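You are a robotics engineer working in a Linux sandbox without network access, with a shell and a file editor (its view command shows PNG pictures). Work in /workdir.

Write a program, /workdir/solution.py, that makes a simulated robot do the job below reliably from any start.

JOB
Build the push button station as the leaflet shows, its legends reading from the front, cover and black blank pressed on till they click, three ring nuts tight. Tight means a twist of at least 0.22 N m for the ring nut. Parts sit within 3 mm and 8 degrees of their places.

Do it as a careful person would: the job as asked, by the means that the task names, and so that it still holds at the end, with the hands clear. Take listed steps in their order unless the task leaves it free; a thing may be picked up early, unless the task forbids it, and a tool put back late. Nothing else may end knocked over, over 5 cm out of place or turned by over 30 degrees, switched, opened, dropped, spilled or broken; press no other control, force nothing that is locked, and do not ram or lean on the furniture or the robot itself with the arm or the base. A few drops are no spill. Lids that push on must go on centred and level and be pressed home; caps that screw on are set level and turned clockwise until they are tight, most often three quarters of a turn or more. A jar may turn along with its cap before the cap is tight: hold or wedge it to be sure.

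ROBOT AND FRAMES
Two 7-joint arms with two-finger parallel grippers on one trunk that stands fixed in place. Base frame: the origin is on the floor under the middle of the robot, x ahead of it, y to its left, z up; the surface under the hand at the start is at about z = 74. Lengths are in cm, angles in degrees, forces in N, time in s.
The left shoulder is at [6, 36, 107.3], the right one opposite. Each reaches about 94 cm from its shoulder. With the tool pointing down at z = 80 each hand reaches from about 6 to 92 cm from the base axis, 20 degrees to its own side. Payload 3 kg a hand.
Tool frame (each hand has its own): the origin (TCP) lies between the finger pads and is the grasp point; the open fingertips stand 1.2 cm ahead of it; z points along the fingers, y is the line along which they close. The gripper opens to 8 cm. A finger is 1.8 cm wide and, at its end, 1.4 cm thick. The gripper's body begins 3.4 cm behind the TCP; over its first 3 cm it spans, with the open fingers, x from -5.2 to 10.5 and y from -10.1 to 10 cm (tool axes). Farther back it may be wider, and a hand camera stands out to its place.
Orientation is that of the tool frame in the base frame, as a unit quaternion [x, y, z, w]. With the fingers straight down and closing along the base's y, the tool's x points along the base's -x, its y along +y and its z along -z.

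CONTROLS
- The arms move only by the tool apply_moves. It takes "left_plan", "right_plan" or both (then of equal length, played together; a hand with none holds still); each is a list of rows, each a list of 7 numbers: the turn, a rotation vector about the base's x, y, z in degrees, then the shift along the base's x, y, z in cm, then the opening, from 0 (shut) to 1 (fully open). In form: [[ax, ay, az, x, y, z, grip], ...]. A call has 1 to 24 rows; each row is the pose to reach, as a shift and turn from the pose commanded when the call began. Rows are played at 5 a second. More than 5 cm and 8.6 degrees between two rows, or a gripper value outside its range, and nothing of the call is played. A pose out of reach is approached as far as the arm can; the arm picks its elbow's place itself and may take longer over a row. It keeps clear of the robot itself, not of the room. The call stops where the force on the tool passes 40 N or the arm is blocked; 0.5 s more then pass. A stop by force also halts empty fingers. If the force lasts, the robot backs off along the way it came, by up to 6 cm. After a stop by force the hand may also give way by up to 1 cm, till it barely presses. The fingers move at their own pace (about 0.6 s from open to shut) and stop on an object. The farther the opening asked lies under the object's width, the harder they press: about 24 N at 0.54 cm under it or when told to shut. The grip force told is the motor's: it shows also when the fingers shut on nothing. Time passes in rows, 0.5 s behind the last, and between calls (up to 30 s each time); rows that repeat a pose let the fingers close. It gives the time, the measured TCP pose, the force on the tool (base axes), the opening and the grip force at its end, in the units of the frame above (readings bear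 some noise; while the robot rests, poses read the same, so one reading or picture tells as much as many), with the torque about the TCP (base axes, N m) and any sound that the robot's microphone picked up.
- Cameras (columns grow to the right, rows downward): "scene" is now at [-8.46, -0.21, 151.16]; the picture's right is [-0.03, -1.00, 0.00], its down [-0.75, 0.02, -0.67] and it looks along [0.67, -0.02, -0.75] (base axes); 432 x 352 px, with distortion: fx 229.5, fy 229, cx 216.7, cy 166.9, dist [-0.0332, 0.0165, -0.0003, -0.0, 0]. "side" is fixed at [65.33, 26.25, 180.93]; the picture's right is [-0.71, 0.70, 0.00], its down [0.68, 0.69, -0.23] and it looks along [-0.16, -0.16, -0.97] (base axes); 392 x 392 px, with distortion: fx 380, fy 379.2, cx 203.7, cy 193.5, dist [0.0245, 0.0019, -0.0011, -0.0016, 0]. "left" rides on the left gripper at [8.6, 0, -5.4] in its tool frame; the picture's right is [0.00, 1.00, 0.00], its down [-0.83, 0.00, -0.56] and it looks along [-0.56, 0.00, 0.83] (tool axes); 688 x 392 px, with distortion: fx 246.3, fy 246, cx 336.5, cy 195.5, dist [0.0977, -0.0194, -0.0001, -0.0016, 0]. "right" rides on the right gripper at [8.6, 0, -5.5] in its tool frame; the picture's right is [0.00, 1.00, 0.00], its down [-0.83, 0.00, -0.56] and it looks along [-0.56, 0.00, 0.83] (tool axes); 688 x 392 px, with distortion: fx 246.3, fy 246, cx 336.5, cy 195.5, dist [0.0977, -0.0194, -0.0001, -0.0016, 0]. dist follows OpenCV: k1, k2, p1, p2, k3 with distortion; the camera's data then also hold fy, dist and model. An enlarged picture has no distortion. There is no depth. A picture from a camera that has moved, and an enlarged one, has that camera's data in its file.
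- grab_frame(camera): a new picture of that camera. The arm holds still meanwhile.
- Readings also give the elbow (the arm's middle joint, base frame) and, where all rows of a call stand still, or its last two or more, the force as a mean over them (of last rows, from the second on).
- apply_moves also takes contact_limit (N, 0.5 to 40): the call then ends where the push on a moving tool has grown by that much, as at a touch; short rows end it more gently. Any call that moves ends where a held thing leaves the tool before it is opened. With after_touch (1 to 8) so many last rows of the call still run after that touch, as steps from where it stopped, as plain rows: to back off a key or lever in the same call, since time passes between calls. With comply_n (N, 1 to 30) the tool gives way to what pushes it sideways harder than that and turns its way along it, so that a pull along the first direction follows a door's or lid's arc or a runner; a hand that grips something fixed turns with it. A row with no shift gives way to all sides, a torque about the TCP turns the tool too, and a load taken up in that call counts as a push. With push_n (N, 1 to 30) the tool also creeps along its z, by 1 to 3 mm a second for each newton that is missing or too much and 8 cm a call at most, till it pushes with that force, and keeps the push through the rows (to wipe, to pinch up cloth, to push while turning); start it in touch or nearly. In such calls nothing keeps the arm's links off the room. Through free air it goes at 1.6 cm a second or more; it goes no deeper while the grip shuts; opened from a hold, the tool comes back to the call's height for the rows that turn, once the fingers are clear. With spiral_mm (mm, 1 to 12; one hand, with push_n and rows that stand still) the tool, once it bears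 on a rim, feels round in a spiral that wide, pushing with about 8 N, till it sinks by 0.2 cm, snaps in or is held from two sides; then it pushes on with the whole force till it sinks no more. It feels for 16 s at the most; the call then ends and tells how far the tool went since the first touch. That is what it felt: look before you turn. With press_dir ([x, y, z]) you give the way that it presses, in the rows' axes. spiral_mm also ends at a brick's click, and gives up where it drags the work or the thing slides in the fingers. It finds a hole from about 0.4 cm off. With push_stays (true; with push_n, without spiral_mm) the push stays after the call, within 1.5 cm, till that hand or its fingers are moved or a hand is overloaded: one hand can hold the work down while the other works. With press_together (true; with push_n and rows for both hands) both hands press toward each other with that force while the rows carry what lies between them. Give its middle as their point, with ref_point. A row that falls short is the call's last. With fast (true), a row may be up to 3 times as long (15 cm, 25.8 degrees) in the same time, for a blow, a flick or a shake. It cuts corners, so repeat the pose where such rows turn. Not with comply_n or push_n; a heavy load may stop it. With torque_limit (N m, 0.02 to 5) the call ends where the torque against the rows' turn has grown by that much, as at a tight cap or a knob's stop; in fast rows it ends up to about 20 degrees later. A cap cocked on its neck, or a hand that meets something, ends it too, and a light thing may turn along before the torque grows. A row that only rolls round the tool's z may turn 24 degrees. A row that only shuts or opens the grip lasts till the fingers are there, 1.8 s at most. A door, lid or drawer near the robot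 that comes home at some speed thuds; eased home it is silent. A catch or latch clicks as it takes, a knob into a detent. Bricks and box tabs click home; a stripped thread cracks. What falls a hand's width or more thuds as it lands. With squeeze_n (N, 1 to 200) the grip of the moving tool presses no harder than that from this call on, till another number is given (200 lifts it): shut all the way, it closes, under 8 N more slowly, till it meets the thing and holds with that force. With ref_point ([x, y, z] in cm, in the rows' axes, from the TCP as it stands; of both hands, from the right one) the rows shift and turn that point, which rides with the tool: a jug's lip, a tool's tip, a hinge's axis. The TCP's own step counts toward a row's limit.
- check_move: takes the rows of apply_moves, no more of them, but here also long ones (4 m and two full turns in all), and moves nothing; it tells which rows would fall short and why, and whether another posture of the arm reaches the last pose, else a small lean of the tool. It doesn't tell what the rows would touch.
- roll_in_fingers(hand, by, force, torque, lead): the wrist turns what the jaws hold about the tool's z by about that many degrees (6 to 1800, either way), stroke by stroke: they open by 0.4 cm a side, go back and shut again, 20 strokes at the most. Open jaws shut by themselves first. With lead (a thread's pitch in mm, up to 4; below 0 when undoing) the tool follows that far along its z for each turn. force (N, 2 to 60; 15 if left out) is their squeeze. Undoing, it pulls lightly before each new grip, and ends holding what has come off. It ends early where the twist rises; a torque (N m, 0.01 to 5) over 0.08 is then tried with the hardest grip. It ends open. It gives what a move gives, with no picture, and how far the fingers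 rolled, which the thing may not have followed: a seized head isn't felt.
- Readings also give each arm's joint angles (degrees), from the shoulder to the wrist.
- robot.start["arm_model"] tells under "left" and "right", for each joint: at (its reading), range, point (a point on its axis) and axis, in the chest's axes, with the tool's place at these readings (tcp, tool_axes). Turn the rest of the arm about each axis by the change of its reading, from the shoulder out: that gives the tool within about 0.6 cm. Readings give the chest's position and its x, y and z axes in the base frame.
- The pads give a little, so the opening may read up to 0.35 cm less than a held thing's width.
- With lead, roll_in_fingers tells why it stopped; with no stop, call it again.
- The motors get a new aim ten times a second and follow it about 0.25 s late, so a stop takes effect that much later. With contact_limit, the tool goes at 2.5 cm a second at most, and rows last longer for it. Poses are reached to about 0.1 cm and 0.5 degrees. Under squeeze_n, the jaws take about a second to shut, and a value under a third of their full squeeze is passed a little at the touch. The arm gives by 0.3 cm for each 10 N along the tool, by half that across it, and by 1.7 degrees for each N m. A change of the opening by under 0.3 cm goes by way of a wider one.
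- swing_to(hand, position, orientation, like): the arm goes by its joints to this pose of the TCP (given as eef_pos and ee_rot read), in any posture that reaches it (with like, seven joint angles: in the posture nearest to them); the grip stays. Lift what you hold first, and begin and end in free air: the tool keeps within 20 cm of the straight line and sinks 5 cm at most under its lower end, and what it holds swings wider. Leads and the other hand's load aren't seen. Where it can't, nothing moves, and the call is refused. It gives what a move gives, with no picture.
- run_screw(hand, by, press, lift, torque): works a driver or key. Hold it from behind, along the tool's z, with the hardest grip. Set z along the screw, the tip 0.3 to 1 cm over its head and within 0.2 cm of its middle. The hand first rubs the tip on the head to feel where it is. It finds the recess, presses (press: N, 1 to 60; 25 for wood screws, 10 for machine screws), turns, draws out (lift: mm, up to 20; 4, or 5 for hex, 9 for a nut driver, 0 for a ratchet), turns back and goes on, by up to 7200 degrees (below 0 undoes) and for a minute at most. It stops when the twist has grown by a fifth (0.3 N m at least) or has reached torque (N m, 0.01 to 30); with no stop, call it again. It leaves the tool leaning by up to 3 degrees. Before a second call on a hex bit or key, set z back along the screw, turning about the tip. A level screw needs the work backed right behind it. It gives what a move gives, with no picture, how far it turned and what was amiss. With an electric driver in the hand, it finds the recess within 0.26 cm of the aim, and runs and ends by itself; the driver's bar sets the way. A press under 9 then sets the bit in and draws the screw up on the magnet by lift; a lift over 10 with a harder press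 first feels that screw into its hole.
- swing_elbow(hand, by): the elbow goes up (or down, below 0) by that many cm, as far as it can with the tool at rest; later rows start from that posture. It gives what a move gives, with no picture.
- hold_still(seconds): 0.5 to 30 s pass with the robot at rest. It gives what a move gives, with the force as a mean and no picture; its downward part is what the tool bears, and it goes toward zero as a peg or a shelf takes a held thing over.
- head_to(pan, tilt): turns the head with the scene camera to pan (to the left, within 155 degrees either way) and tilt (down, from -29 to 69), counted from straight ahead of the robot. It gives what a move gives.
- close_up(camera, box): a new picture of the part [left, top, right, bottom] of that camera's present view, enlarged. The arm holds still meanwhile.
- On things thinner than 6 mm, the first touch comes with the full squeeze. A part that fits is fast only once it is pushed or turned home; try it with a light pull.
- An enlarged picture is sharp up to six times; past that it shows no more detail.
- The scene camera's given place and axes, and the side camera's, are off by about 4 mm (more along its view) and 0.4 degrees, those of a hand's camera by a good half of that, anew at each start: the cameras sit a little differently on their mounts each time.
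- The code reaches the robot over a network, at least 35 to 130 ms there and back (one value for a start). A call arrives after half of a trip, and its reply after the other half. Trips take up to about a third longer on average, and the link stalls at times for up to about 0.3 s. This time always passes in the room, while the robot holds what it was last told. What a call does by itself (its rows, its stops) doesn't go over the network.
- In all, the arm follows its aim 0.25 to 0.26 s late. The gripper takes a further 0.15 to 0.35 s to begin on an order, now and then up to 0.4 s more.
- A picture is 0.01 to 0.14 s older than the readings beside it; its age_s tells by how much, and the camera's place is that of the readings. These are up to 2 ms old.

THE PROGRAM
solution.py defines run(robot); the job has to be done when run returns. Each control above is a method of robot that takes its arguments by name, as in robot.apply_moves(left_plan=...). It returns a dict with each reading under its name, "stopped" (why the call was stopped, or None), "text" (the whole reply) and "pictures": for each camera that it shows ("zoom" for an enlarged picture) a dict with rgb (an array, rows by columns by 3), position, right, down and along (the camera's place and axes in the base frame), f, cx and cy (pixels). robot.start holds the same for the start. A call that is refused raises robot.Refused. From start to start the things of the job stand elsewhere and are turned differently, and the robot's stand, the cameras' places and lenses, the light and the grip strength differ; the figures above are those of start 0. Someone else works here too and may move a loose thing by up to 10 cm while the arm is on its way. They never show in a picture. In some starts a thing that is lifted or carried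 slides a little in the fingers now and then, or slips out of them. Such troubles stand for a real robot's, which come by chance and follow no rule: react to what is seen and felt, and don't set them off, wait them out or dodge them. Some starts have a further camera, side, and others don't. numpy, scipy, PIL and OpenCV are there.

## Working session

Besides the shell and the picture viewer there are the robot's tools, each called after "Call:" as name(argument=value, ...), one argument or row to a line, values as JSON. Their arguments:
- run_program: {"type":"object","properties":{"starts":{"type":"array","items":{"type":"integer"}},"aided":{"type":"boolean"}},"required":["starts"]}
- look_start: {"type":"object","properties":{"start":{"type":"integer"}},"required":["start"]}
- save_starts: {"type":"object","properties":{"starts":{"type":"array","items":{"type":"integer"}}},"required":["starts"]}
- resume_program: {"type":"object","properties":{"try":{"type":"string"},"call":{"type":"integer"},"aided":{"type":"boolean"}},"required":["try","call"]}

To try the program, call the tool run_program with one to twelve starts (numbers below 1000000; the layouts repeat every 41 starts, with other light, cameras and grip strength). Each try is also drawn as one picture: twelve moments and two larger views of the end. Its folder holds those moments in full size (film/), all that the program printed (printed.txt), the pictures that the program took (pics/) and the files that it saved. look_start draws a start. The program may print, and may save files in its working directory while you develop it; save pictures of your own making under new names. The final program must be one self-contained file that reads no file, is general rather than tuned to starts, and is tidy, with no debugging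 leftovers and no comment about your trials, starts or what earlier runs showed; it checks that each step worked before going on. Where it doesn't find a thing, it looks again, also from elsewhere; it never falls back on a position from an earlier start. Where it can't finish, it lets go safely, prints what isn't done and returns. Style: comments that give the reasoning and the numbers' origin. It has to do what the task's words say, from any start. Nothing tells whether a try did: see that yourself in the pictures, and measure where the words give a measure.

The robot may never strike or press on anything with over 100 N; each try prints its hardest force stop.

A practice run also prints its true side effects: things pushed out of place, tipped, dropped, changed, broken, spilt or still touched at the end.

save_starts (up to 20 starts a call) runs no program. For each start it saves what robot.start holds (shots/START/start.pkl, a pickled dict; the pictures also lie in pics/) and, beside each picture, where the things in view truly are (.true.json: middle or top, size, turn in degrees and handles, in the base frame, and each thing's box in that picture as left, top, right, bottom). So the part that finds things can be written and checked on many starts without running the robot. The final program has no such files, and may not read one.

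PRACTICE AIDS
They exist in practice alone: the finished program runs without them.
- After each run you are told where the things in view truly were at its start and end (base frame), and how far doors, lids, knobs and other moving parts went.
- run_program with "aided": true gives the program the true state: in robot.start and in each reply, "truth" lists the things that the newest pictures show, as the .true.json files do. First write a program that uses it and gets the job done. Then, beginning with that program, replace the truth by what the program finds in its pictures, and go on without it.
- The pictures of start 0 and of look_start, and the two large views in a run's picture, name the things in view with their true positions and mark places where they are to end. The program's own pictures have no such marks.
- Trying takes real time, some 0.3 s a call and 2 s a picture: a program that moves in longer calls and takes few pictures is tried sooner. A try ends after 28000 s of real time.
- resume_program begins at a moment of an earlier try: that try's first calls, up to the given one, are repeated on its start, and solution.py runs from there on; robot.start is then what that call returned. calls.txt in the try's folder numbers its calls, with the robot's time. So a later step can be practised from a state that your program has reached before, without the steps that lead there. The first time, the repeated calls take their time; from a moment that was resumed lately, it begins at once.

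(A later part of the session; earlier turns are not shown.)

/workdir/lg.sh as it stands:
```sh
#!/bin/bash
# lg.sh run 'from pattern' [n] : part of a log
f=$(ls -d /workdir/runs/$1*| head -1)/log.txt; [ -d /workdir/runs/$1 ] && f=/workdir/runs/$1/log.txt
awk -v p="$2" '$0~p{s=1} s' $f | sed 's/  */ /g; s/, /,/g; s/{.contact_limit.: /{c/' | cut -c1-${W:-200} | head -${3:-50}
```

```bash
cd /workdir && cat src/g_cell.py
```

```text
# ---------------------------------------------------------------- what stands where

# Shadows and like colours hide up to half of a part's edges, while a chance fit meets about a fifth.
SEEN = 0.22         # least score of a sighting, and least share of its edges that a part shows
SURE = 0.36         # least score of a sighting that is acted on
OVER_ALL = 84.0     # 2 cm over a standing operator, wherever someone may have put it
BY_EASE = sorted(SHAPES, key=lambda name: (SHAPES[name] is NUT, -SHAPES[name].radius))


def best_fit(shape, others, views, likely, spread, axes=np.eye(4)):
    """Measures from the likely pose and spread; the others have to fit clearly better to be believed."""
    narrow = measure(shape, likely[0], views, likely[1], axes)
    wide = max((measure(shape, T, views, spread, axes) for T in others), key=lambda fit: fit[1])
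    return wide if wide[1] > 1.1 * narrow[1] else narrow


def attitudes(leans):
    """The tool pointing down at many yaws and these leans: the angles and the poses."""
    yaws, leans = np.reshape(np.meshgrid(range(-180, 180, 15), leans), (2, -1))
    return yaws, leans, spin(yaws) @ pose(turn=np.outer(leans, (0, 1, 0))) @ DOWN


class Cell:
    """Keeps the places of all things up to date, and the hands clear of them."""

    def __init__(self, robot):
        self.robot = Link(robot)
        self.arms = [Arm(self.robot, side) for side in ('left', 'right')]
        self.places = {}                    # poses of the leaflet, the box and the loose parts
        self.built = ()                     # names of the parts in their seats
        self.clutter = np.zeros((0, 3))     # points on large things that are no part of the kit
        self.rails = np.zeros((0, 3))       # points on the rails near the part that was last looked at
        self.engaged = set()                # parts that a catch or thread holds: lifting one would wreck the rest
        self.strayed = set()                # parts that may lie anyhow, after a setback
        self.suspects = set()               # operators that may have been knocked out of their seats
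        self.bench, self.board, self.vacant = None, None, None      # plans of table top, board and bare board
        self.head_error = np.zeros(3)       # by how much the head camera misplaces things

    def seat(self, name):
        return self.places['box'] @ SEATS[name]

    def on_seat(self, name, within):
        """Whether a part that is not yet fastened lies in or just over its seat."""
        if name not in SEATS:
            return False
        off = (self.places[name] - self.seat(name))[:3, 3]
        return norm(off * (1, 1, 0.3)) < within and tilt(self.places[name]) < 25 * within

    def things(self, *but):
        """(shape, pose) of all that is known and in no hand."""
        poses = {**self.places, **{name: self.seat(name) for name in self.built}}
        return [(SHAPES[name], T) for name, T in poses.items() if name not in (*but, *(arm.held for arm in self.arms))]

    def attend(self, name, *views):
        """Tells the views what may hide this thing; gives its shape, for the box with all that is built into it."""
        for view in views:
            view.blockers = view.hand + self.things(name, *self.built * (name == 'box'))
        return station_shape(self.built) if name == 'box' else SHAPES[name]

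    def obstacles(self, *but):
        return np.concatenate([self.rails] + [apply(T, shape.points) for shape, T in self.things(*but)])

    # ------------------------------------------------------------ keeping clear

    def clearance(self, arm, T, opening, points, floor=BOARD):
        """The least gap between the hand at T and the points or the bench."""
        local = apply(inv(T), points)
        near = np.r_[local[(abs(local - (0, 0, -12)) < (15, 15, 20)).all(1)], [(0, 0, 99)]]
        wrist = arm.wrist(T)
        body = min(HAND.distance(near).min(), HAND.lowest(T) - BOARD,
                   min(norm(points - wrist, axis=1).min(initial=99), wrist[2] - BOARD) - 7)
        tips = fingers(round(opening, 1))
        return min(body - 0.3, tips.distance(near).min(), 5 * (tips.lowest(T) - floor) + 0.3)

    def crowding(self, arm, T, opening, points, floor=BOARD):
        """A price for working at T. The clutter's size is a guess, so it forbids nothing."""
        room = self.clearance(arm, T, opening, points, floor)
        if room < 0.05:
            return np.inf
        return 4 * max(1.2 - room, 0) + 3 * np.clip(1 - self.clearance(arm, T, opening, self.clutter, 0), 0, 4)

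    def room(self, arm, T, points):
        """The least gap that the hand at T, with what it holds, leaves."""
        room = self.clearance(arm, T, max(arm.opening, arm.width), points, 0)
        if arm.held:
            room = min(room, SHAPES[arm.held].distance(apply(inv(T @ arm.in_hand), points)).min(initial=99))
        return room

    def travel(self, arm, goal):
        """Up, across over all that may stand on the bench, and down."""
        if tilt(arm.tool @ DOWN) > 40 > tilt(goal @ DOWN) and not arm.held and norm((goal - arm.tool)[:2, 3]) > 1:
            # The wrist comes out of a steep lean best at the spot where it went into it.
            self.travel(arm, at(spin(yaw_and_lean(arm.tool)[0]) @ DOWN, (*arm.tool[:2, 3], OVER_ALL + 4)))
        start, points = arm.tool, np.r_[self.obstacles(), self.clutter]
        load = [(HAND, np.eye(4)), (fingers(8), np.eye(4))] + ([(SHAPES[arm.held], arm.in_hand)] if arm.held else [])

        def over(T, rise, back):
            low = min(shape.lowest(T @ grip) for shape, grip in load)
            inward = unit((arm.shoulder - T[:3, 3]) * (1, 1, 0))
            return pose(back * inward + (0, 0, max(OVER_ALL + rise - low, 0))) @ T

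        enough, ways = min(2, self.room(arm, start, points), self.room(arm, goal, points)) - 0.1, []
        for rise, back in sorted(((r, b) for r in range(0, 22, 3) for b in (0, 7, 14)), key=sum):
            via = over(start, rise, back), over(goal, rise, back)
            ways.append((min(self.room(arm, T, points) for T in arm.route(start, *via, goal, step=2.5, turn=12)), via))
            if ways[-1][0] > enough:
                break
        arm.move(*max(ways, key=lambda way: way[0])[1], goal, rest=4)

    def carry(self, arm, goal):
        """Takes the held part round things rather than over them, and no higher than it must."""
        shape, start, points = SHAPES[arm.held], arm.tool, np.r_[self.obstacles(), self.clutter]
        if np.less(gap(start, goal), (3, 5)).all() and self.room(arm, start, points) > 1:
            return arm.move(goal, rest=4)
        bends = np.random.default_rng(0).normal(size=(400, 2, 3)) * np.linspace(0, 20, 400)[:, None, None] * (1, 1, 0)

        def bent(bends, rows):
            line = np.array([start] + arm.route(start, goal, step=99, turn=999, least=rows))
            share = np.linspace(0, 1, len(line))[:, None]
            return pose(3 * share * (1 - share) * np.c_[1 - share, share] @ bends) @ line

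        ways = bent(bends, 12)
        foot = apply(ways @ arm.in_hand, shape.points[::len(shape.points) // 12])[..., :2]
        risk = (8 * np.clip(1 - spatial.cKDTree(points[:, :2]).query(foot, distance_upper_bound=4)[0] / 4, 0, 1)
                + 1 * ~on_plan(self.vacant, foot) + 20 * ~on_plan(self.bench, foot)).max(-1)
        steps = norm(np.diff(ways[..., :2, 3], axis=1), axis=-1)
        cost = (steps * (2 + risk[:, 1:] + risk[:, :-1])).sum(1) / 2 + np.minimum(arm.effort(ways), 99).sum(1)
        best = cost.argmin()
        way = bent(bends[best], min(max(steps[best].max() * 3, len(arm.route(start, goal, turn=7)), 2), 21))
        # A part that slips has to get clear of the fingers before it lands, or it wedges under them.
        heights = apply(way @ arm.in_hand, shape.corners)[..., 2]
        way[:, 2, 3] += BOARD + np.maximum(2.5 - heights.min(1), np.ptp(heights, axis=1) + 0.5 - fingers(4).lowest(way))
        way[[0, -1]] = start, goal
        for T in way:
            while self.room(arm, T, points) < 1.7 + shape.radius / 8 and T[2, 3] < 110:
                T[2, 3] += 0.7
        way[:, 2, 3] = ndimage.maximum_filter1d(way[:, 2, 3], 3)
        if arm.can_follow(*way, goal):
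            arm.move(*way, goal, rest=4)
        else:
            self.travel(arm, goal)

    def straighten(self, arm, goal):
        """Swings an arm that rows have wound up. A swing strays by up to 20 cm, so it begins that high."""
        rise = max(OVER_ALL + 20 - arm.tool[2, 3], 0)
        arm.follow(arm.route(arm.tool, raised(arm.tool, rise), step=2), contact_limit=15)
        arm.swing(goal)

    def park(self, arm):
        if gap(arm.tool, arm.rest)[0] > 5 and arm.contortion < 100:
            with suppress(Setback):
                self.travel(arm, arm.rest)
        if gap(arm.tool, arm.rest)[0] > 5 or arm.contortion > 45:
            self.straighten(arm, arm.rest)

    def reaches(self, arm, *poses):
        """Whether the arm can go through these poses. Only one arm is over the bench at a time."""
        self.park(self.arms[arm is self.arms[0]])
        return arm.can_follow(*poses)

    # ------------------------------------------------------------ the head camera

    def head_view(self):
        """The bench, put together from three enlargements, with both arms out of the way."""
        for arm in self.arms:
            self.park(arm)
        self.robot.head_to(pan=-3, tilt=52)
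        self.robot.hold_still(seconds=0.5)
        size = np.array(self.robot.start['pictures']['scene']['rgb'].shape[1::-1])

        def enlarged(low, high):
            return self.robot.close_up(camera='scene', box=[float(v) for v in (*low, *high)])['pictures']['zoom']

        wide, tiles = enlarged((0, 0), size), []
        for y in (30, -8, -46):
            uv = View(wide).project([(50, y, BOARD), (50, y - 30, BOARD)])
            half = size / size[0] * norm(uv[1] - uv[0])
            middle = np.clip(uv[0], half, size - half)
            tiles.append(enlarged(middle - half, middle + half))
        view = View(stitched(wide, tiles))
        view.camera = pose(-self.head_error) @ view.camera
        return view

    def survey(self):
        """Looks for all things, the plainest first: what is found masks the rest. Then maps the bench."""
        view = self.head_view()
        for name in BY_EASE:
            found = sight(SHAPES[name], view, self.things(), tries=7)
            if found and found[0][0] > 0.6 * SEEN:
                self.places[name] = found[0][1]
        self.bench = ndimage.binary_erosion(view.plan(view.bench, TABLE) > 0.5, iterations=10)
        self.vacant = ndimage.binary_erosion(ndimage.gaussian_filter(view.plan(view.paints['board'], BOARD), 1) > 0.5,
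                                             iterations=3)
        cells = np.argwhere(ndimage.binary_opening(self.vacant, iterations=3))
        outline = cv2.convexHull(cells[:, ::-1].astype(np.int32))
        self.board = cv2.fillConvexPoly(np.zeros(self.vacant.shape, np.uint8), outline, 1) > 0
        # A column over the bench may be filled as far up as the picture shows no bench behind it.
        filled = (1 - view.paints['ground']) * (1 - view.paints['metal']) * (1 - view.paints['white']) > 0.5
        filled &= ~ndimage.binary_dilation(view.covered(self.things()), iterations=6)
        filled = cv2.morphologyEx(filled.astype(np.uint8), cv2.MORPH_CLOSE, np.ones((5, 5)))
        filled = cv2.morphologyEx(filled, cv2.MORPH_OPEN, np.ones((21, 21))) * view.bench
        levels = np.arange(TABLE + 1, TABLE + 16, 2)
        columns = np.cumprod([view.plan(filled, z) > 0.5 for z in levels], axis=0)[:, ::4, ::4]
        level, i, j = np.nonzero(columns)
        self.clutter = np.c_[PLAN[::4, ::4][i, j], levels[level]]

    # ------------------------------------------------------------ the hand cameras

    def go_over(self, options, opening, rise, but=None):
        """Of (price, arm, pose), goes `rise` over the best that has room and is in reach; gives arm and pose."""
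        points = self.obstacles(but)
        options = [(cost + self.crowding(arm, T, opening, points), arm, T) for cost, arm, T in cheapest(options, 200)]
        for _, arm, T in cheapest(options, 12):
            if self.reaches(arm, raised(T, rise)):
                self.travel(arm, raised(T, rise))
                return arm, T
        raise Setback('no hand gets there')

    def go_and_face(self, arms, point, distance, yaw=0, lean=0):
        """Aims a hand camera at the point, from as near to this yaw and lean as can be; gives the arm."""
        yaws, leans, turned = attitudes((-30, -15, 0, 15, 30))
        wish, options = abs(wrapped(yaws - yaw)) / 20 + abs(leans - lean) / 6, []
        for rank, arm in enumerate(arms):
            poses = at(turned, point - turned[:, :3, :3] @ apply(arm.mount, (0, 0, distance)) - (0, 0, 1))
            options += [(cost + 4 * rank, arm, T) for cost, T in zip(wish + arm.effort(poses), poses)]
        return self.go_over(options, 8, 1)[0]

    def handiest(self, *points):
        """The arms, that one first which best reaches all these points."""
        poses = pose(np.array(points) + (0, 0, 4))
        return sorted(self.arms, key=lambda arm: abs(norm(arm.wrist(poses @ DOWN) - arm.shoulder, axis=1) - 44).max()
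                      + 3 * (gap(arm.tool, arm.rest)[0] < 5))

    def spot(self, name, view):
        """Looks on the bench for a thing, around its last place; gives the score, 0 if it isn't there."""
        shape = self.attend(name, view)
        point = apply(self.places[name], shape.middle)
        found = sight(shape, view, view.blockers, self.places[name])
        found.sort(key=lambda f: norm(apply(f[1], shape.middle) - point) / 50 - f[0])
        if not found or found[0][0] < SEEN:
            return 0
        score, self.places[name] = found[0]
        return score

    def hunt(self, name, arm, views):
        """Looks from two more sides for a part that may lie anyhow; true if it is there."""
        shape, last = SHAPES[name], self.places[name]
        starts = [last] + ([self.places[name]] if self.spot(name, views[0]) else [])
        point = np.r_[apply(last, shape.middle)[:2], BOARD + 3]
        for turn in (105, -105):
            with suppress(Setback):
                self.go_and_face([arm], point, 23 + shape.radius / 2, yaw_and_lean(views[0].tool)[0] + turn)
                views.append(arm.picture(point + (10 + shape.radius) * np.r_[np.eye(3), -np.eye(3)] * (1, 1, 0.3)))
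        for view in views:
            self.see_station(view)
        self.attend(name, *views)
        levels = np.where(ndimage.binary_dilation(self.board, iterations=3), BOARD, TABLE)
        twins = [apply(T, shape.middle) for other, T in self.things(name) if other is shape]
        if name in self.engaged:
            self.places[name], quality = measure(shape, last, views, (0.2, 0.2, 0.4, 4, 4, 20 if shape is NUT else 2))
            if quality > 1.5 * SEEN:
                return True
        for score, T in hunter(shape).hunt(views, self.things(name), point, levels, starts):
            if score > SURE and all(norm(apply(T, shape.middle) - twin) > 1 for twin in twins):
                # A nut has no wrong side.
                self.places[name] = T @ shape.over if shape is NUT and tilt(T) > 90 else T
                return True
        return False

    def leads(self, name):
        """Where a thing may be: its last place, what the head sees, its seat, what the hands see from high up."""
        def sightings(view):
            shape = self.attend(name, view)
            return [T for score, T in sight(shape, view, view.blockers, tries=7)[:2] if score > 0.6 * SEEN]

        if name in self.places:
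            yield self.places[name]
        yield from sightings(self.head_view())
        if name in SEATS:
            yield self.seat(name)
        middle = np.r_[PLAN[self.board].mean(0), BOARD]
        for arm, yaw in product(self.arms, (0, 120)):
            with suppress(Setback):
                self.go_and_face([arm], middle + (0, 22 * arm.sign, 0), 36, -yaw * arm.sign)
                yield from sightings(arm.picture())

    def locate(self, name, arms=None):
        """Finds a thing with a hand camera; gives the arm and its views."""
        shape, last, searched = SHAPES[name], self.places.get(name), []
        for T in self.leads(name):
            point = apply(T, shape.middle)
            if any(norm(point - other) < 5 for other in searched) and name in SEATS:
                continue
            self.places[name] = T
            goal = self.places['box'] @ SEATS.get(name, np.eye(4))
            with suppress(Setback):
                arm = self.go_and_face(arms or self.handiest(point, goal[:3, 3]), point, 19 + shape.radius / 2,
                                       60 * (len(searched) % 2))
                views = [arm.picture()]
                plain = name not in self.strayed and self.spot(name, views[0]) > (SURE if name in SEATS else 0)
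                if plain or name in SEATS and self.hunt(name, arm, views):
                    self.see_rails(name, views)
                    self.places[name] = resolved(shape, self.places[name], views)
                    return arm, views
            del self.places[name]
            if name == 'box' and last is not None:
                self.places[name] = last            # the seats need a frame
            searched.append(point)
        raise Setback(f'the {name} is not to be seen')

    def see_rails(self, name, views):
        """The rails near a part: wood on the board, where both their foot and their top would show it."""
        spots = np.mgrid[-8:8:0.2, -8:8:0.2, 0:1].reshape(3, -1).T + (*self.places[name][:2, 3], BOARD)
        found = np.zeros(len(spots), bool)
        for view in views:
            wood = view.paints['wood'] * ~view.covered(view.hand + self.things())
            found |= (sample(wood, view.project(spots + [[(0, 0, 0.15)], [(0, 0, 0.75)]])) > 0.5).all(0)
        spots = spots[found & on_plan(self.board, spots)]
        self.rails = np.r_[spots + (0, 0, 0.4), spots + (0, 0, 0.85)]

    def see_neighbours(self, name, view):
        """The head camera's places are too rough for the gaps between the parts, and may be out of date."""
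        for other in self.places.keys() & SEATS.keys() - {name}:
            shape, T = SHAPES[other], self.places[other]
            point = apply(T, shape.middle)
            if norm(point - self.places[name][:3, 3]) < 14 and view.inside(view.project([point]), 30).all():
                self.attend(other, view)
                T, quality = measure(shape, T, [view], (0.5, 0.5, 0.3, 1, 1, 10))
                if quality > 2 * SEEN:
                    self.places[other] = T
                elif not view.hidden(point[None]).any():
                    self.spot(other, view)

    def calibrate(self, arm):
        """Finds how the camera sits on its mount: the box has to be at one place in all views."""
        views = self.locate('box', [arm])[1]
        box = self.places['box']
        for yaw, lean in ((-75, 0), (0, 30), (75, 0)):
            self.go_and_face([arm], apply(box, BOX.middle), 20, yaw, lean)
            views.append(arm.picture(apply(box, BOX.corners)))
        self.attend('box', *views)

        def places(x, view):
            return nudged(box, (x[0], x[1], 0, 0, 0, x[2])), view.given @ pose(x[3:6], x[6:])

        # The mount's spread is the one that the robot's description gives.
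        x, quality = align(BOX, views, places, (0.3, 0.3, 0.5, 0.25, 0.25, 0.45, 0.3, 0.3, 0.3))
        if quality < 2 * SEEN:
            raise Setback(f'the views of the {arm.side} camera disagree')
        self.places['box'], arm.correction = places(x, views[0])[0], pose(x[3:6], x[6:])

    def see_station(self, view):
        """Measures the station anew, as it slides at a touch; false if it is not about where it was."""
        shape = self.attend('box', view)
        T, quality = measure(shape, self.places['box'], [view], (0.25, 0.25, 0.03, 0.01, 0.01, 1.5))
        if quality > 1.5 * SEEN:
            self.places['box'] = at(T, (*T[:2, 3], BOARD))
        return quality > 1.5 * SEEN

    def recheck(self):
        """A mishap may have shoved the station or, till the cover is on, knocked an operator out of its socket."""
        before = self.places['box']
        view, = self.locate('box')[1]
        for name in self.engaged & self.places.keys():
            self.places[name] = self.places['box'] @ inv(before) @ self.places[name]
        for name in self.built if 'cover' not in (*self.built, *self.engaged) else ():
            T, quality = measure(self.attend(name, view), self.seat(name), [view], (0.1, 0.1, 0.05, 1, 1, 2))
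            if quality < 2 * SEEN or not np.less(gap(T, self.seat(name)), (0.3, 4)).all():
                self.suspects.add(name)


def cheapest(options, count):
    return sorted((option for option in options if option[0] < np.inf), key=lambda option: option[0])[:count]
```

```bash
cd /workdir && cat src/a_head.py src/c_parts.py; cat mock.py; cat tmp/c.py; cat src/z_dev.py
```

```text
"""Builds the push button station: operators, cover, legend plates, ring nuts, blank.

Every part is described as a few prisms. The same description serves to find
the part by its colours, to measure its pose by its edges (on the bench and in
the fingers) and to keep the hand clear of it. Lengths are in cm, angles in
degrees, forces in N, torques in N m; a pose is a 4 x 4 matrix.
"""
from collections import Counter, namedtuple
from contextlib import suppress
from functools import cached_property, lru_cache
from itertools import product

import cv2
import numpy as np
from scipy import ndimage, spatial
from scipy.spatial.transform import Rotation


# ---------------------------------------------------------------- the kit
# Sizes were measured in close pictures of the parts and with the fingers.

TABLE, BOARD = 74.0, 74.9                       # heights of the table and of the kit board on it
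RAILS = {'cover': 0.8, 'plate': 0.9}            # heights of the rails that these lie on
COLOURS = ('white', 'green', 'red')             # the leaflet's order, from the gland end
HOLES = [(-0.4, y) for y in (9.78, 3.26, -3.26, -9.78)]     # the last is the blank's
TOP, FOOT = (False, True), (True, False)        # which rim of a prism shows as an edge


def operator_shape(colour):
    """Contact block, coloured band, flange, threaded barrel, bezel and cap."""
    return Shape('operator', [
        Prism(rectangle(3.52, 3.52), 0, 2.1, 'black'), Prism(rectangle(3.38, 3.38, 0.3), 2.1, 3.21, colour),
        Prism(rectangle(3.77, 3.77, 0.3), 3.21, 3.64, 'metal'), Prism(polygon(2.98), 3.64, 5.82, 'metal'),
        Prism(polygon(2.83), 5.82, 6.04, 'metal', rims=TOP), Prism(polygon(2.4), 6.04, 6.64, colour),
        Prism(polygon(2.2), 6.64, 6.8, colour, rims=TOP)])


def plate_shape(colour):
    """The hole lies toward the front, the legend behind it."""
    hole = Prism(polygon(3.12) + (-0.6, 0), 0, 0.28)
    return Shape('plate', [Prism(rectangle(5.11, 4.4, 0.3), 0, 0.28, colour, [hole])], skin_step=0.5)


# The tub, its cable gland, its fixing lugs and a socket for each operator.
BOX = Shape('box', [Prism(rectangle(5.54, 26.98), -0.05, 3.8, 'blue', [Prism(rectangle(5.08, 26.3), 0.64, 3.8)]),
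                    Prism(rectangle(2.2, 1.9) + (0, 14.45), 0.9, 3.1, 'gold', rims=(False, False))]
            + [Prism(rectangle(7.2, 1.8) + (0, y), 0, 0.35, 'blue', rims=(False, False)) for y in (10, -10)]
            + [Prism(rectangle(4.26, 4.26) + hole, 0.64, 1.71, 'blue',
                     [Prism(rectangle(3.78, 3.78) + hole, 0.64, 1.71, rims=FOOT)]) for hole in HOLES[:3]], 0.4, 1.2)
COVER = Shape('cover', [Prism(rectangle(5.59, 27), 0.49, 1.45, 'white',
                              [Prism(polygon(3.12) + hole, 0.49, 1.45, rims=TOP) for hole in HOLES])], 0.4, 1.0)
NUT = Shape('nut', [Prism(polygon(3.8, 8), 0, 0.88, 'mirror', [Prism(polygon(3.1), 0, 0.88, rims=FOOT)]),
                    Prism(polygon(3.61, 8), 0.88, 1, 'mirror', [Prism(polygon(3.1), 0.88, 1, rims=TOP)], TOP)],
            0.15, 0.4)
BLANK = Shape('blank', [Prism(polygon(2.98), 0, 0.72, 'black'), Prism(polygon(3.8), 0.72, 1.52, 'black'),
                        Prism(polygon(3.5), 1.52, 1.72, 'black', rims=TOP)])
LEAFLET = Shape('leaflet', [Prism(rectangle(29.7, 42), 0, 0.1, 'print')], 0.8, 1.5)

# The parts in the leaflet's order: name, shape and seat in the box's frame.
STATIONS = list(zip(COLOURS, HOLES))
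STEPS = ([(c + ' operator', operator_shape(c), (x, y, 0.62)) for c, (x, y) in STATIONS]
         + [('cover', COVER, (0, 0, 3.4))]
         + [(c + ' plate', plate_shape(c), (x + 0.6, y, 4.87)) for c, (x, y) in STATIONS]
         + [(c + ' nut', NUT, (x, y, 5.15)) for c, (x, y) in STATIONS]
         + [('blank', BLANK, (*HOLES[3], 4.13))])
SHAPES = {'leaflet': LEAFLET, 'box': BOX, **{name: shape for name, shape, _ in STEPS}}
SEATS = {name: pose(seat) for name, _, seat in STEPS}

# turns: in how many ways it fits its seat. slant: the most that the fingers may lean there. Heights
# over the seat: hover, where the camera sees past the part; entry, where the close fit begins;
# stop, how far it goes down in the fingers. tilts: let go at these, it still falls onto its foot.
Handling = namedtuple('Handling', 'turns slant hover entry stop tilts')
HANDLING = {'operator': Handling(4, 30, 6.0, 1.1, 0.0, (10,)), 'cover': Handling(1, 0, 5.5, 2.3, 0.0, (20, 45)),
            'plate': Handling(1, 20, 5.5, 1.8, 0.7, (25, 50)), 'nut': Handling(8, 0, 5.3, 1.5, 0.45, (20, 45)),
            'blank': Handling(12, 0, 4.0, 0.75, 0.0, (15, 30))}

# Ways to hold a part: turns, slants, width, and the height of the fingertips' lowest corner. That
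# stays over an operator's flange and over the underside of cover, nut and blank's head. It reaches
# past a plate, unless that lies flat on the bench. A slant gains reach, keeps the gripper's body
# off a tall neighbour, and stands a lying operator up.
HOLDS = {'operator': [(range(0, 360, 30), (15, 30, 45, 55, 70, 90, 115), 2.98, 3.89)],
         'cover': [((90, 270), (), 5.59, 0.6)],
         'plate': [((0, 180), (20, 35), 4.4, -0.45), ((0, 180), (20, 35), 4.4, 0.04),
                   ((90, 270), (20, 35), 5.11, 0.04)],
         'nut': [(range(0, 360, 45), (20, 35), 3.8, 0.18)],
         'blank': [(range(0, 360, 30), (20, 35), 3.8, 0.9)]}
LEVER = 4.0         # held farther from its middle, the cover (2.4 N) droops in the fingers
Holds = namedtuple('Holds', 'poses widths prices')      # tool poses in the part's frame


def grasps(shape):
    """The ways to hold a part that leave its pose in the fingers well defined."""
    rows = [(turn, slant, width, tips, rank) for rank, (turns, slants, width, tips) in enumerate(HOLDS[shape.kind])
            for turn in turns for slant in (0, *slants, *np.negative(slants))]
    turn, slant, width, tips, rank = np.array(rows).T
    height = tips + 1.2 * np.maximum(np.cos(np.radians(slant)), 0) + 0.9 * abs(np.sin(np.radians(slant)))
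    price = abs(slant) / 15 + 5 * rank + 0.5 * (turn % 90 > 0) * (shape.kind == 'operator')
    return Holds(spin(turn) @ pose(np.outer(height, (0, 0, 1)), np.outer(slant, (0, 1, 0))) @ DOWN, width, price)


@lru_cache(None)
def pinches(shape):
    """Holds from any side, off the middle and shallow: good enough to move a part that lies badly."""
    turns = sorted({turn for turns, *_ in HOLDS[shape.kind] for turn in turns})
    axes = np.r_[spin(turns), pose(turn=[(90, 0, 0), (-90, 0, 0)])]
    found = []
    for R in (axes[:, None] @ pose(turn=np.outer(range(0, 360, 15), (0, 1, 0)))).reshape(-1, 4, 4):
        local = (shape.fine_skin[:, :3] - shape.middle) @ R[:3, :3]
        facing = shape.fine_skin[:, 3:6] @ R[:3, 1]
        for x in np.linspace(-1, 1, 5) * min(0.7 * abs(local[:, 0]).max(), LEVER):
            strip = abs(local[:, 0] - x) < 0.9
            (_, y, z), normal = local[strip].T, facing[strip]
            for tips in np.r_[z.max() + 0.45, np.arange(z.max() - 0.04, z.min() + 0.3, -0.45)]:
                pad = (z < tips - 0.05) & (z > tips - 2.1)
                if not pad.any() or np.ptp(y[z < tips]) > min(np.ptp(y[pad]) + 0.2, 6.5) or z.min() < tips - 4.4:
                    continue
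                # Both pads have to meet a face that is square to them, and opposite each other.
                faces = [pad & (side * y > (side * y[pad]).max() - 0.06) & (side * normal > 0.95) for side in (1, -1)]
                if all(face.any() for face in faces):
                    a, b = (local[strip][face][:, ::2].mean(0) for face in faces)
                    if norm(a - b) < 0.4:
                        tool = pose(shape.middle) @ R @ pose((x, (y[pad].max() + y[pad].min()) / 2, tips - 1.2))
                        bite = tips - z[faces[0]].min()
                        found.append((tool, np.ptp(y[pad]), 5 * norm(a) / shape.radius + 6 * max(0.7 - bite, 0)
                                      + 3 * abs(a[0] - x) + 3 * max(tips - z[faces[0]].max() - 1, 0)))
    # One finger also fits into a hole, where the edges of its pad bear 1.27 cm from the middle.
    body = shape.prisms[0]
    thick = body.z1 - body.z0
    for hole, turn in product(body.cuts, turns):
        x, y = hole.outline.mean(0) @ spin(turn)[:2, :2]
        outer, inner = (body.outline @ spin(turn)[:2, 1]).max(), y + 1.27
        if outer - inner < 3 and np.hypot(x, y) < LEVER:
            wall = spin(turn) @ pose((x, (outer + inner) / 2, body.z0 + thick / 2))
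            over = at(DOWN, (0, 0, 1.2 - thick / 3))
            found += [(wall @ pose(turn=(0, flip, 0)) @ over @ spin(roll), outer - inner, 3)
                      for flip, roll in product((0, 180), repeat=2)]
    return Holds(*map(np.array, zip(*found)))


@lru_cache(None)
def station_shape(built):
    """The box with the named parts in their seats."""
    prisms = [prism.shifted(SEATS[name][:3, 3]) for name in built for prism in SHAPES[name].prisms]
    return Shape('box', BOX.prisms + prisms, 0.4, 1.2) if built else BOX


@lru_cache(None)
def fingers(opening):
    """The two fingers in the tool frame: 1.8 wide, 1.4 thick at the end, stouter behind it."""
    sections = (1.8, 1.4, 0, -0.9, 1.2), (2, 2.2, 0.2, -3.4, -0.9)
    return Shape('hand', [Prism(rectangle(wide, thick) + (0, side * (opening / 2 + inset + thick / 2)), z0, z1)
                          for side in (1, -1) for wide, thick, inset, z0, z1 in sections], 2, 2)


# The gripper's body, its camera on a bracket and the wrist, in the tool frame, from pictures of them.
HAND = Shape('hand', [Prism(rectangle(5, 20.6, 1), -6, -3.4), Prism(rectangle(6.6, 20.6, 1.5), -11, -6),
                      Prism(rectangle(4.4, 3.6) + (8.7, 0), -9, -4.2), Prism(rectangle(5, 2) + (5.5, 0), -11, -7),
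                      Prism(rectangle(11, 20.6, 4), -15, -11), Prism(polygon(16, 12), -28, -15)], 3, 3)
from dev import *
class R:
    Refused=RuntimeError
    start=pickle.load(open('/workdir/shots/0/start.pkl','rb'))
def job_at(run,n):
    j=Job(R()); st=pickle.load(open(f'{rundir(run)}/state{n}.pkl','rb'))
    for a,(a.correction,a.opening,a.mount,a.lens) in zip(j.arms,st.pop('arms')): pass
    j.robot.catches=st.pop('catches'); j.__dict__.update(st); j.reaches=lambda *a:True
    return j
def tp(T): y,l=yaw_and_lean(T); return f"{T[:3,3]} y{y:.0f} l{norm(l):.0f}"
from mock import *
import re
n=sorted(int(re.search(r'state(\d+)',f)[1]) for f in glob.glob('/workdir/runs/035_start95/state*'))
j=job_at('035_start95',[k for k in n if k>225][0]); name='green operator'
F=fits('035_start95')
for i in (39,49,57,165):
    j.places[name]=F[i]['R']; j.lain=[]
    for step in range(5):
        t=time.time(); T=j.places[name]; p=j.choose(name,j.arms[0])
        if not p: print('none'); break
        print(i,f'{time.time()-t:.1f}s',p.arm.side,'pick',tp(T@p.grasp),round(p.width,2),'place',tp(p.goal@p.grasp),round(tilt(p.goal)),p.turn is not None)
        if p.turn is not None: break
        if tilt(p.goal)>60: j.lain.append(T[:3,3])
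        j.places[name]=p.goal if tilt(p.goal)>60 else at(upright(p.goal),(*p.goal[:2,3],BOARD))

# ================================================================ development harness (not in the final file)
import pickle as _pk, time as _tm, sys as _sys, traceback as _tb, os as _os
np.set_printoptions(precision=2, suppress=True, linewidth=200)
_LOG = None; _S = dict(calls=0, t=0, views=0, truth=[], t0=0, fits=0)
def _log(*a): print(f"[{_S['calls']} {_S['t']:.0f}s]", *a, file=_LOG, flush=True)
def _p(T): return f"{T[:3,3]} h{heading(T):.1f} t{tilt(T):.1f}"
def _tp(T): y, l = yaw_and_lean(T); return f"{T[:3,3]} y{y:.1f} l{norm(l):.1f}"
class _Robot:
    def __init__(s, r): s._r = r; s.start = r.start; s.Refused = r.Refused
    def __getattr__(s, n):
        f = getattr(s._r, n)
        def g(**k):
            _S['calls'] += 1
            try: r = f(**k)
            except s.Refused as e:
                _log('REFUSED', n, str(e)[:300]); raise
            _S['t'] = r.get('t', _S['t'])
            if r.get('truth'): _S['truth'] = r['truth']
            if n == 'check_move' and 'every row' not in r['text']: _log('  check', r['text'][:200])
            if n == 'roll_in_fingers': _log('  roll', k['by'], r[k['hand'] + '_eef_pos'], {a: b for a, b in r.items() if not a.startswith(('left', 'right', 'chest', 'head', 'text', 'pictures', 'truth'))}, 'w', r[k['hand'] + '_gripper_width'])
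            if n == 'roll_in_fingers' and 'come off' in r['text']: _log('  text', r['text'][:400].replace('\n', ' | '))
            if n not in ('apply_moves', 'roll_in_fingers') and r.get('heard'): _log('  heard in', n, r['heard'])
            if n == 'swing_to': _log('  swing', k['hand'], r[k['hand'] + '_joint angles'], r['stopped'])
            if n == 'apply_moves':
                h = 'left' if 'left_plan' in k else 'right'
                o = {a: b for a, b in k.items() if not a.endswith('_plan')}
                T = pose(r[h + '_eef_pos'], Rotation.from_quat(r[h + '_ee_rot']).as_rotvec(degrees=True))
                ex = {a: b for a, b in r.items() if not a.startswith(('left', 'right', 'chest', 'head', 'stopped')) and a not in ('t', 'text', 'pictures', 'truth')}
                who = [f.name for f in _tb.extract_stack()[-9:-1] if f.name not in ('play', '_pl', 'call', 'follow', '<genexpr>', 'w', 'g')][-2:]
                _log(' ', '.'.join(who), h[0], len(k[h + '_plan']), o or '', _tp(T), 'F', r[h + '_wrist_force'], 'Tz', r[h + '_ft_torque'][2], 'w', r[h + '_gripper_width'], f"g{r[h + '_finger_force']}" if 'shut' in who or 'turn' in who else '', ('J ' + str([round(j) for j in r[h + '_joint angles']])) if 'travel' in who else '',
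                     ('STOP ' + r['stopped'][11:].replace('the force on the tool changed by as much as was asked','contact').split('; the commanded')[0][:130]) if r['stopped'] else '', str(ex)[:200] if ex else '')
            return r
        return g
_view_init = View.__init__
def _vi(self, picture, correction=np.eye(4)):
    _view_init(self, picture, correction); _S['views'] += 1; self.n = _S['views']; self.picture = picture; self.truth = _S['truth']
View.__init__ = _vi
def _name(shape):
    return next((n for n, s in SHAPES.items() if s is shape), 'station')
def _true(shape, T):
    c = apply(T, shape.middle); key = {'nut': 'ring nut', 'blank': 'blank', 'box': 'station box', 'cover': 'station cover'}.get(shape.kind, _name(shape).split()[0] + (' b' if shape.kind == 'operator' else ' l'))
    ts = [t for t in _S['truth'] if key in t['name'] and 'centre' in t]
    if not ts: return ''
    t = min(ts, key=lambda t: norm(np.array(t['centre']) - c))
    if shape.kind == 'box': c = apply(T, (0, 1, 1.9))
    return f"err {c - t['centre']} true y{t.get('yaw')} t{t.get('tilt')}"
def _save(view):
    if not getattr(view, 'saved', 0):
        view.saved = 1; cv2.imwrite(f'v{view.n:03d}.png', view.rgb[..., ::-1])
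def _dump(what, shape, views, **k):
    _S['fits'] += 1
    for v in views: _save(v)
    def ref(s): return ('fingers', round(-2 * s.prisms[1].outline[:, 1].max(), 1)) if s.kind == 'hand' else _name(s)
    rec = dict(k, what=what, i=_S['fits'], shape=_name(shape), built=_JOB.built, views=[dict(n=v.n, pic={a: b for a, b in v.picture.items() if a != 'rgb'}, camera=v.camera, tool=getattr(v, 'tool', None), blockers=[(ref(s), T) for s, T in v.blockers]) for v in views])
    if 'known' in rec: rec['known'] = [(ref(s), T) for s, T in rec['known']]
    _pk.dump(rec, _REC); _REC.flush()
    return _S['fits']
_measure, _sight, _align = measure, sight, align
def measure(shape, T, views, spread, axes=np.eye(4)):
    R, q = _measure(shape, T, views, spread, axes)
    if not _S.get('quiet'):
        i = _dump('measure', shape, views, T=T, spread=spread, axes=axes, R=R, q=q)
        d = inv(axes)[:3, :3]
        _log(f"  fit#{i} {_tb.extract_stack()[-2].name.replace('<genexpr>', 'wide')} {_name(shape)} v{[v.n for v in views]} q{q:.2f} d{d @ (apply(R, shape.middle) - apply(T, shape.middle))} r{d @ turn_between(T, R)} -> {_p(R)}", _true(shape, R))
    return R, q
def sight(shape, view, known=(), last=None, tries=5):
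    _S['quiet'] = 1; f = _sight(shape, view, known, last, tries); _S['quiet'] = 0
    i = _dump('sight', shape, [view], known=list(known), last=last, found=f, R=f[0][1] if f else None)
    _log(f"  sight#{i} {_name(shape)} v{view.n}", [round(float(s), 2) for s, _ in f], (_p(f[0][1]) + ' ' + _true(shape, f[0][1])) if f else '')
    return f
def align(shape, views, places, spread, **k):
    x, q = _align(shape, views, places, spread, **k)
    if len(spread) > 6:
        for v in views: _save(v)
        _log('  calib', [v.n for v in views], x, f'q{q:.2f}')
    return x, q
_hunt = Hunter.hunt
def _h(self, views, known, point, levels, starts):
    _S['quiet'] = 1; f = _hunt(self, views, known, point, levels, starts); _S['quiet'] = 0
    truth = {(t['name'], tuple(t['centre'])): t for v in views for t in v.truth if 'centre' in t}
    i = _dump('hunt', self.shape, views, known=list(known), point=point, levels=levels.astype(np.float16), starts=starts, found=f, R=f[0][1], truth=list(truth.values()))
    _log(f"  hunt#{i} {_name(self.shape)} v{[v.n for v in views]}", [round(float(s), 2) for s, _ in f], _p(f[0][1]), _true(self.shape, f[0][1]))
    return f
Hunter.hunt = _h
_leg = by_legend
def by_legend(shape, T, views):
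    R = _leg(shape, T, views)
    if R is not T or tilt(T) > 90: _log('  legend: tilt', round(tilt(T)), '->', round(tilt(R)))
    return R
_ends = by_ends
def by_ends(shape, T, views):
    R = _ends(shape, T, views)
    if R is not T: _log('  ENDS shift', (R - T)[:3, 3])
    return R
_play = Arm.play; _RNG = np.random.default_rng(); _DROPPED = set()
def _pl(self, path, **options):
    who = [f.name for f in _tb.extract_stack()]
    if DROP and self.held and 'insert' in who and self.held not in _DROPPED:
        lift = 'lift' in who; carry = 'carry' in who and 'aim' in who and len(path) > 8
        if carry: _DROPPED.add(self.held)
        if lift and _RNG.random() < DROP * .25 or carry and _RNG.random() < DROP * .75:
            _DROPPED.add(self.held)
            k = int(_RNG.integers(1, len(path))) if lift else int(_RNG.integers(len(path) - 3))
            plan = self.plan((list(path) + [path[-1]] * 4)[:min(k + 4, 24)])
            for row in plan[self.side + '_plan'][k:]: row[6] = min((self.width + 1) / 8, 1)
            _log('TEST DROP', self.held, 'lift' if lift else 'carry', k, len(path)); self.reading = self.robot.apply_moves(**plan); path = [self.tool] * 6; options = {}
    return _play(self, path, **options)
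Arm.play = _pl
def _wrap(cls, n):
    f = getattr(cls, n)
    def w(self, *a, **k):
        _log(n.upper(), *[x if isinstance(x, str) else x.side if isinstance(x, Arm) else '' for x in a], f"(wall {_tm.time() - _S['t0']:.0f})")
        if n == 'fit':
            _pk.dump(dict(places=self.places, built=self.built, clutter=self.clutter, vacant=self.vacant, bench=self.bench, board=self.board, rails=self.rails, strayed={s for s in self.strayed if isinstance(s, str)}, catches=self.robot.catches, engaged=self.engaged, head_error=self.head_error, arms=[(a_.correction, a_.opening, a_.mount, {**a_.lens, 'rgb': a_.lens['rgb'][..., :0]}) for a_ in self.arms]), open(f"state{_S['calls']}.pkl", 'wb'))
        try: r = f(self, *a, **k)
        except Exception as e:
            if not getattr(e, 'logged', 0):
                e.logged = 1; _log('SETBACK', type(e).__name__, e)
                if not isinstance(e, Setback): _log(_tb.format_exc()); print('ERROR', repr(e))
            raise
        if n == 'choose' and r: _log('  plan', r.arm.side, 'pick', _tp(self.places[a[0]] @ r.grasp), 'w', r.width, 'place', r.goal is not None and (_tp(r.goal @ r.grasp), round(tilt(r.goal))), 'FINAL' if r.turn is not None else 'STOPOVER')
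        return r
    setattr(cls, n, w)
for _n in ('survey', 'calibrate', 'fit', 'locate', 'choose', 'make_room', 'grip', 'insert', 'put_down', 'fasten', 'sits', 'free_hands', 'hunt', 'drag', 'hand_over', 'touch', 'straighten', 'recheck', 'take_back'): _wrap(Job, _n)
_pic = Arm.picture
def _picture(self, points=None):
    v = _pic(self, points); d = gap(v.tool, self.tool)
    if d[0] > 0.025: _log(f'  picture v{v.n} tool differs', (v.tool - self.tool)[:3, 3], f'{d[1]:.2f}')
    return v
Arm.picture = _picture
_job_init = Job.__init__
def _ji(self, robot):
    global _JOB
    _job_init(self, robot); _JOB = self
    if RESUME:
        st = _pk.loads(RESUME)
        for a_, (a_.correction, a_.opening, a_.mount, a_.lens) in zip(self.arms, st.pop('arms')): pass
        self.robot.catches = st.pop('catches'); self.__dict__.update(st); self.prepare = lambda: None
    fit = self.fit
    def fit2(name):
        if name in self.built: return
        if UNTIL and list(SEATS).index(name) >= UNTIL: raise KeyboardInterrupt
        return fit(name)
    self.fit = fit2
Job.__init__ = _ji
_run = run
def run(robot):
    global _LOG, _REC
    _LOG = open('log.txt', 'w'); _REC = open('fits.pkl', 'wb'); _S['t0'] = _tm.time()
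    if RESUME:
        robot.start.setdefault('pictures', {}); robot.start.update({k: v for k, v in _pk.loads(START).items() if k not in robot.start})
        robot.start['pictures'] = _pk.loads(START)['pictures']
    try: _run(_Robot(robot))
    except KeyboardInterrupt: print('stopped as asked')
    except Exception: _log(_tb.format_exc()); print(_tb.format_exc()[-600:])
    _log('END', f"wall {_tm.time() - _S['t0']:.0f}"); print('t', _S['t'], 'wall', round(_tm.time() - _S['t0']))
```

```bash
cd /workdir && cp -r src old/src_v6 && W=230 ./lg.sh 036_start128 'cover|check|swing|STRAIGHT|SETBACK|travel' 200 | sed -n 1,70p
```

```text
[1 4s] travel.move l 16 [ 29.09 62.96 105.39] y0.0 l0.0 F [-0.9,-0.3,1.1] Tz -0.02 w 7.99 J [-24,-37,-24,153,-16,62,-36] 
[2 9s] travel.move r 22 [ 29.12 -63.02 105.43] y0.0 l0.0 F [0.3,-0.1,-0.6] Tz 0.02 w 7.99 J [-17,-39,-30,153,-21,63,-32] 
[8 11s] sight#1 leaflet v4 [0.67] [91.4 4.71 88.13] h-1.6 t62.6 
[8 11s] sight#2 box v4 [0.64] [54.05 1.73 74.95] h0.5 t0.0 
[8 11s] sight#3 cover v4 [0.71] [67.15 -0.2 75.11] h170.5 t0.5 err [ 1.74 -0.1 -0.42] true y80.0 t0
[8 11s] sight#4 white operator v4 [0.66,0.14] [37.09 10.47 73.89] h-2.3 t2.4 err [ 1.15 -0.25 -0.11] true y-94.0 t0
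[8 11s] sight#5 green operator v4 [0.61] [40.89 35.61 74.07] h16.5 t1.9 err [ 1.49 -0.04 -0.83] true y-164.0 t0
[8 11s] sight#6 red operator v4 [0.58] [49.55 24.64 74.87] h-179.5 t2.4 err [ 1.02 -0.29 -0.03] true y-90.0 t0
[8 11s] sight#7 white plate v4 [0.83] [ 45.49 -23.2 75.65] h0.2 t0.0 err [ 1.49 -0.2 -0.11] true y-90.0 t0
[8 11s] sight#8 green plate v4 [0.63] [ 45.54 -30.17 75.69] h0.4 t0.4 err [ 1.54 -0.17 -0.07] true y-90.0 t0
[8 11s] sight#9 red plate v4 [0.68] [ 45.45 -16.15 75.65] h0.1 t0.2 err [ 1.45 -0.15 -0.11] true y-90.0 t0
[8 11s] sight#10 blank v4 [0.73,0.11] [67.34 20.31 74.88] h-73.9 t0.2 err [ 0.93 -0.19 0.04] true y-136.0 t0
[8 11s] sight#11 white nut v4 [0.56,0.55,0.53] [ 61.34 -23.72 74.89] h47.7 t0.4 err [ 1.35 -0.02 -0.01] true y-90.0 t0
[8 11s] sight#12 white nut v4 [0.55,0.54,0.28] [ 56.23 -17.55 74.89] h53.3 t0.3 err [ 1.24 -0.05 -0.01] true y-90.0 t0
[8 11s] sight#13 white nut v4 [0.54,0.27,0.2] [ 56.29 -29.92 74.95] h94.0 t0.4 err [ 1.29 -0.02 0.05] true y-90.0 t0
[8 11s] CALIBRATE left (wall 36)
[8 11s] LOCATE box (wall 36)
[10 30s] travel.move l 24 [47.68 2.78 92.92] y0.1 l0.0 F [-0.5,0.3,-0.3] Tz 0.02 w 7.99 J [20,10,19,130,-5,41,42] 
[11 30s] picture v5 tool differs [-0.03 0. 0. ] 0.09
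[11 30s] sight#14 box v5 [0.53] [52.93 2.15 74.95] h-0.1 t0.0 err [-0.07 0.15 0.05] true y-90.0 t0
[13 34s] travel.move l 14 [52.39 5.61 87.65] y-74.9 l0.0 F [0.2,0.0,-0.4] Tz 0.06 w 7.99 J [9,20,24,126,-14,36,-32] 
[14 34s] picture v6 tool differs [-0.01 -0.03 -0. ] 0.11
[16 38s] travel.move l 18 [55.98 3.22 87.63] y-0.2 l29.8 F [1.1,-0.1,0.6] Tz -0.04 w 7.99 J [17,38,15,92,6,77,28] 
[17 38s] picture v7 tool differs [-0.11 -0. 0.01] 0.10
[19 42s] travel.move l 14 [51.07 1.14 87.74] y44.9 l0.1 F [-0.1,0.0,-0.1] Tz -0.01 w 7.99 J [33,20,4,123,-2,37,84] 
[20 42s] picture v8 tool differs [-0.06 0.04 -0.02] 0.11
[20 42s] calib [5,6,7,8] [ 0.02 -0.15 -0.04 -0.1 -0.03 0.14 -0.1 -0.09 0.12] q0.67
[20 42s] CALIBRATE right (wall 56)
[20 42s] LOCATE box (wall 56)
[21 48s] travel.move l 24 [ 29.02 63.04 105.3 ] y0.0 l0.2 F [0.2,-0.8,0.1] Tz 0.0 w 7.99 J [-17,-39,-31,153,-21,64,-32] 
[22 49s] travel.move l 1 [ 29.04 63.04 105.38] y0.0 l0.2 F [0.0,-0.3,0.0] Tz 0.02 w 7.99 J [-17,-39,-31,153,-21,63,-32] 
[24 55s] travel.move r 24 [46.54 2.98 93.22] y0.0 l0.0 F [-0.1,-0.1,-0.3] Tz -0.02 w 7.99 J [31,13,13,124,-4,43,47] 
[25 56s] travel.move r 2 [46.66 2.94 93.22] y0.0 l0.0 F [-0.6,-0.6,1.1] Tz 0.02 w 7.99 J [31,13,13,124,-4,43,47] 
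[26 56s] sight#15 box v9 [0.52] [52.98 1.89 74.95] h-0.0 t0.0 err [-0.02 -0.11 0.05] true y-90.0 t0
[28 59s] travel.move r 10 [50.87 4.74 87.93] y-44.8 l0.1 F [-0.1,-0.1,0.1] Tz 0.0 w 7.99 J [37,25,5,115,-3,40,89] 
[29 59s] picture v10 tool differs [-0.01 0.05 -0. ] 0.09
[31 63s] travel.move r 14 [56.19 2.81 87.75] y-0.1 l30.0 F [-0.4,-0.1,-0.3] Tz -0.01 w 7.99 J [20,45,17,81,5,80,33] 
[32 63s] picture v11 tool differs [ 0.04 -0.01 0.04] 0.13
[34 67s] travel.move r 18 [52.35 0.25 87.96] y75.0 l0.2 F [0.1,0.8,0.1] Tz 0.02 w 7.99 J [13,25,26,119,-16,40,-26] 
[35 67s] picture v12 tool differs [ 0.06 -0.06 0.01] 0.13
[35 67s] calib [9,10,11,12] [ 0.08 0.16 0.12 0.05 0.02 0.13 -0.08 0.19 -0.08] q0.64
[35 67s] FIT white operator (wall 73)
[35 67s] LOCATE white operator (wall 73)
[37 72s] travel.move r 14 [32.6 10.63 89.23] y0.0 l0.1 F [-0.1,-0.6,-0.5] Tz 0.0 w 7.99 J [39,15,21,130,-9,37,66] 
[38 72s] picture v13 tool differs [-0.01 -0.01 0.03] 0.01
[38 72s] sight#16 white operator v13 [0.54,0.2] [35.86 10.68 73.97] h-4.7 t0.7 err [ 0.03 0. -0.03] true y-94.0 t0
[38 72s] CHOOSE white operator right (wall 76)
[39 72s] check right hand would fall short: row 11,12 (row 11: joint 7 at its end (1 is at the shoulder); short by 0.8 cm and 70.0 degrees; another posture of the arm reaches the last pose)
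[40 72s] plan right pick [35.82 10.72 79.06] y85.3 l0.7 w 2.98 place ('[52.64 11.83 80.66] y0.1 l0.0',0) FINAL
[40 72s] GRIP white operator (wall 78)
[41 77s] travel.move r 16 [35.78 10.84 85.63] y85.2 l0.5 F [0.1,-0.7,-0.1] Tz -0.01 w 4.21 J [27,24,30,126,-22,36,-13] 
[42 77s] picture v14 tool differs [ 0.06 -0.07 0.03] 0.08
[42 77s] fit#17 grip white operator v[14] q0.67 d[-0.04 -0.01 0.06] r[0.45 0.45 0.91] -> [35.8 10.69 74.02] h-3.8 t0.0 err [-0.01 -0.01 0.02] true y-94.0 t0
[42 77s] fit#18 best_fit white operator v[13,14] q0.66 d[-0.07 0.03 0. ] r[-0. -0. 0.88] -> [35.8 10.7 74. ] h-3.8 t0.0 err [-0. 0. 0.] true y-94.0 t0
[42 77s] fit#19 wide white operator v[13,14] q0.66 d[-0.04 -0. 0.04] r[0.39 0.41 0.81] -> [35.8 10.7 74.01] h-3.9 t0.1 err [-0. -0. 0.01] true y-94.0 t0
[43 78s] grip.move r 2 [35.78 10.77 82.61] y86.2 l0.3 F [-0.8,0.3,1.2] Tz 0.0 w 4.21 
[44 80s] grip.feel r 9 {c4} [35.73 10.64 79.06] y86.2 l0.3 F [-0.3,0.3,0.3] Tz -0.01 w 4.21 
[45 81s] grip.settle r 2 [35.74 10.73 79.04] y86.2 l0.2 F [0.3,-0.1,-0.5] Tz 0.01 w 4.21 
[46 83s] take.shut r 1 {'squeeze_n': 200} [35.79 10.74 79.04] y86.2 l0.2 F [0.6,-0.6,-0.7] Tz 0.0 w 2.95 g30.7 
[46 83s] INSERT white operator (wall 85)
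[46 83s] TEST DROP white operator lift 3 5
[47 85s] lift.feel r 7 [35.78 10.74 81.62] y86.2 l0.3 F [0.2,1.4,-0.5] Tz -0.01 w 3.97 
[48 87s] lift.feel r 6 [35.79 10.74 81.62] y86.2 l0.3 F [0.3,0.2,-0.6] Tz -0.01 w 2.27 
[48 87s] SETBACK Setback the white operator has slid in the fingers
[48 87s] FREE_HANDS (wall 87)
[48 87s] PUT_DOWN right (wall 87)
[50 89s] lift.feel r 5 {c8} [35.8 10.69 84.04] y86.2 l0.3 F [-1.4,0.6,-0.5] Tz 0.02 w 2.27 
[52 92s] carry.move r 11 [43.49 5.52 84.62] y89.9 l0.2 F [0.9,0.1,-1.3] Tz -0.05 w 2.27 
[53 95s] set_down.feel r 15 {c3} [43.49 5.54 82.52] y89.9 l0.3 F [-0.1,-0.2,0.8] Tz 0.03 w 2.27 STOP row 10 (right hand): contact 
[54 96s] let_go.open r 1 [43.49 5.54 82.52] y89.9 l0.2 F [0.0,0.2,0.5] Tz -0.02 w 3.6 
```

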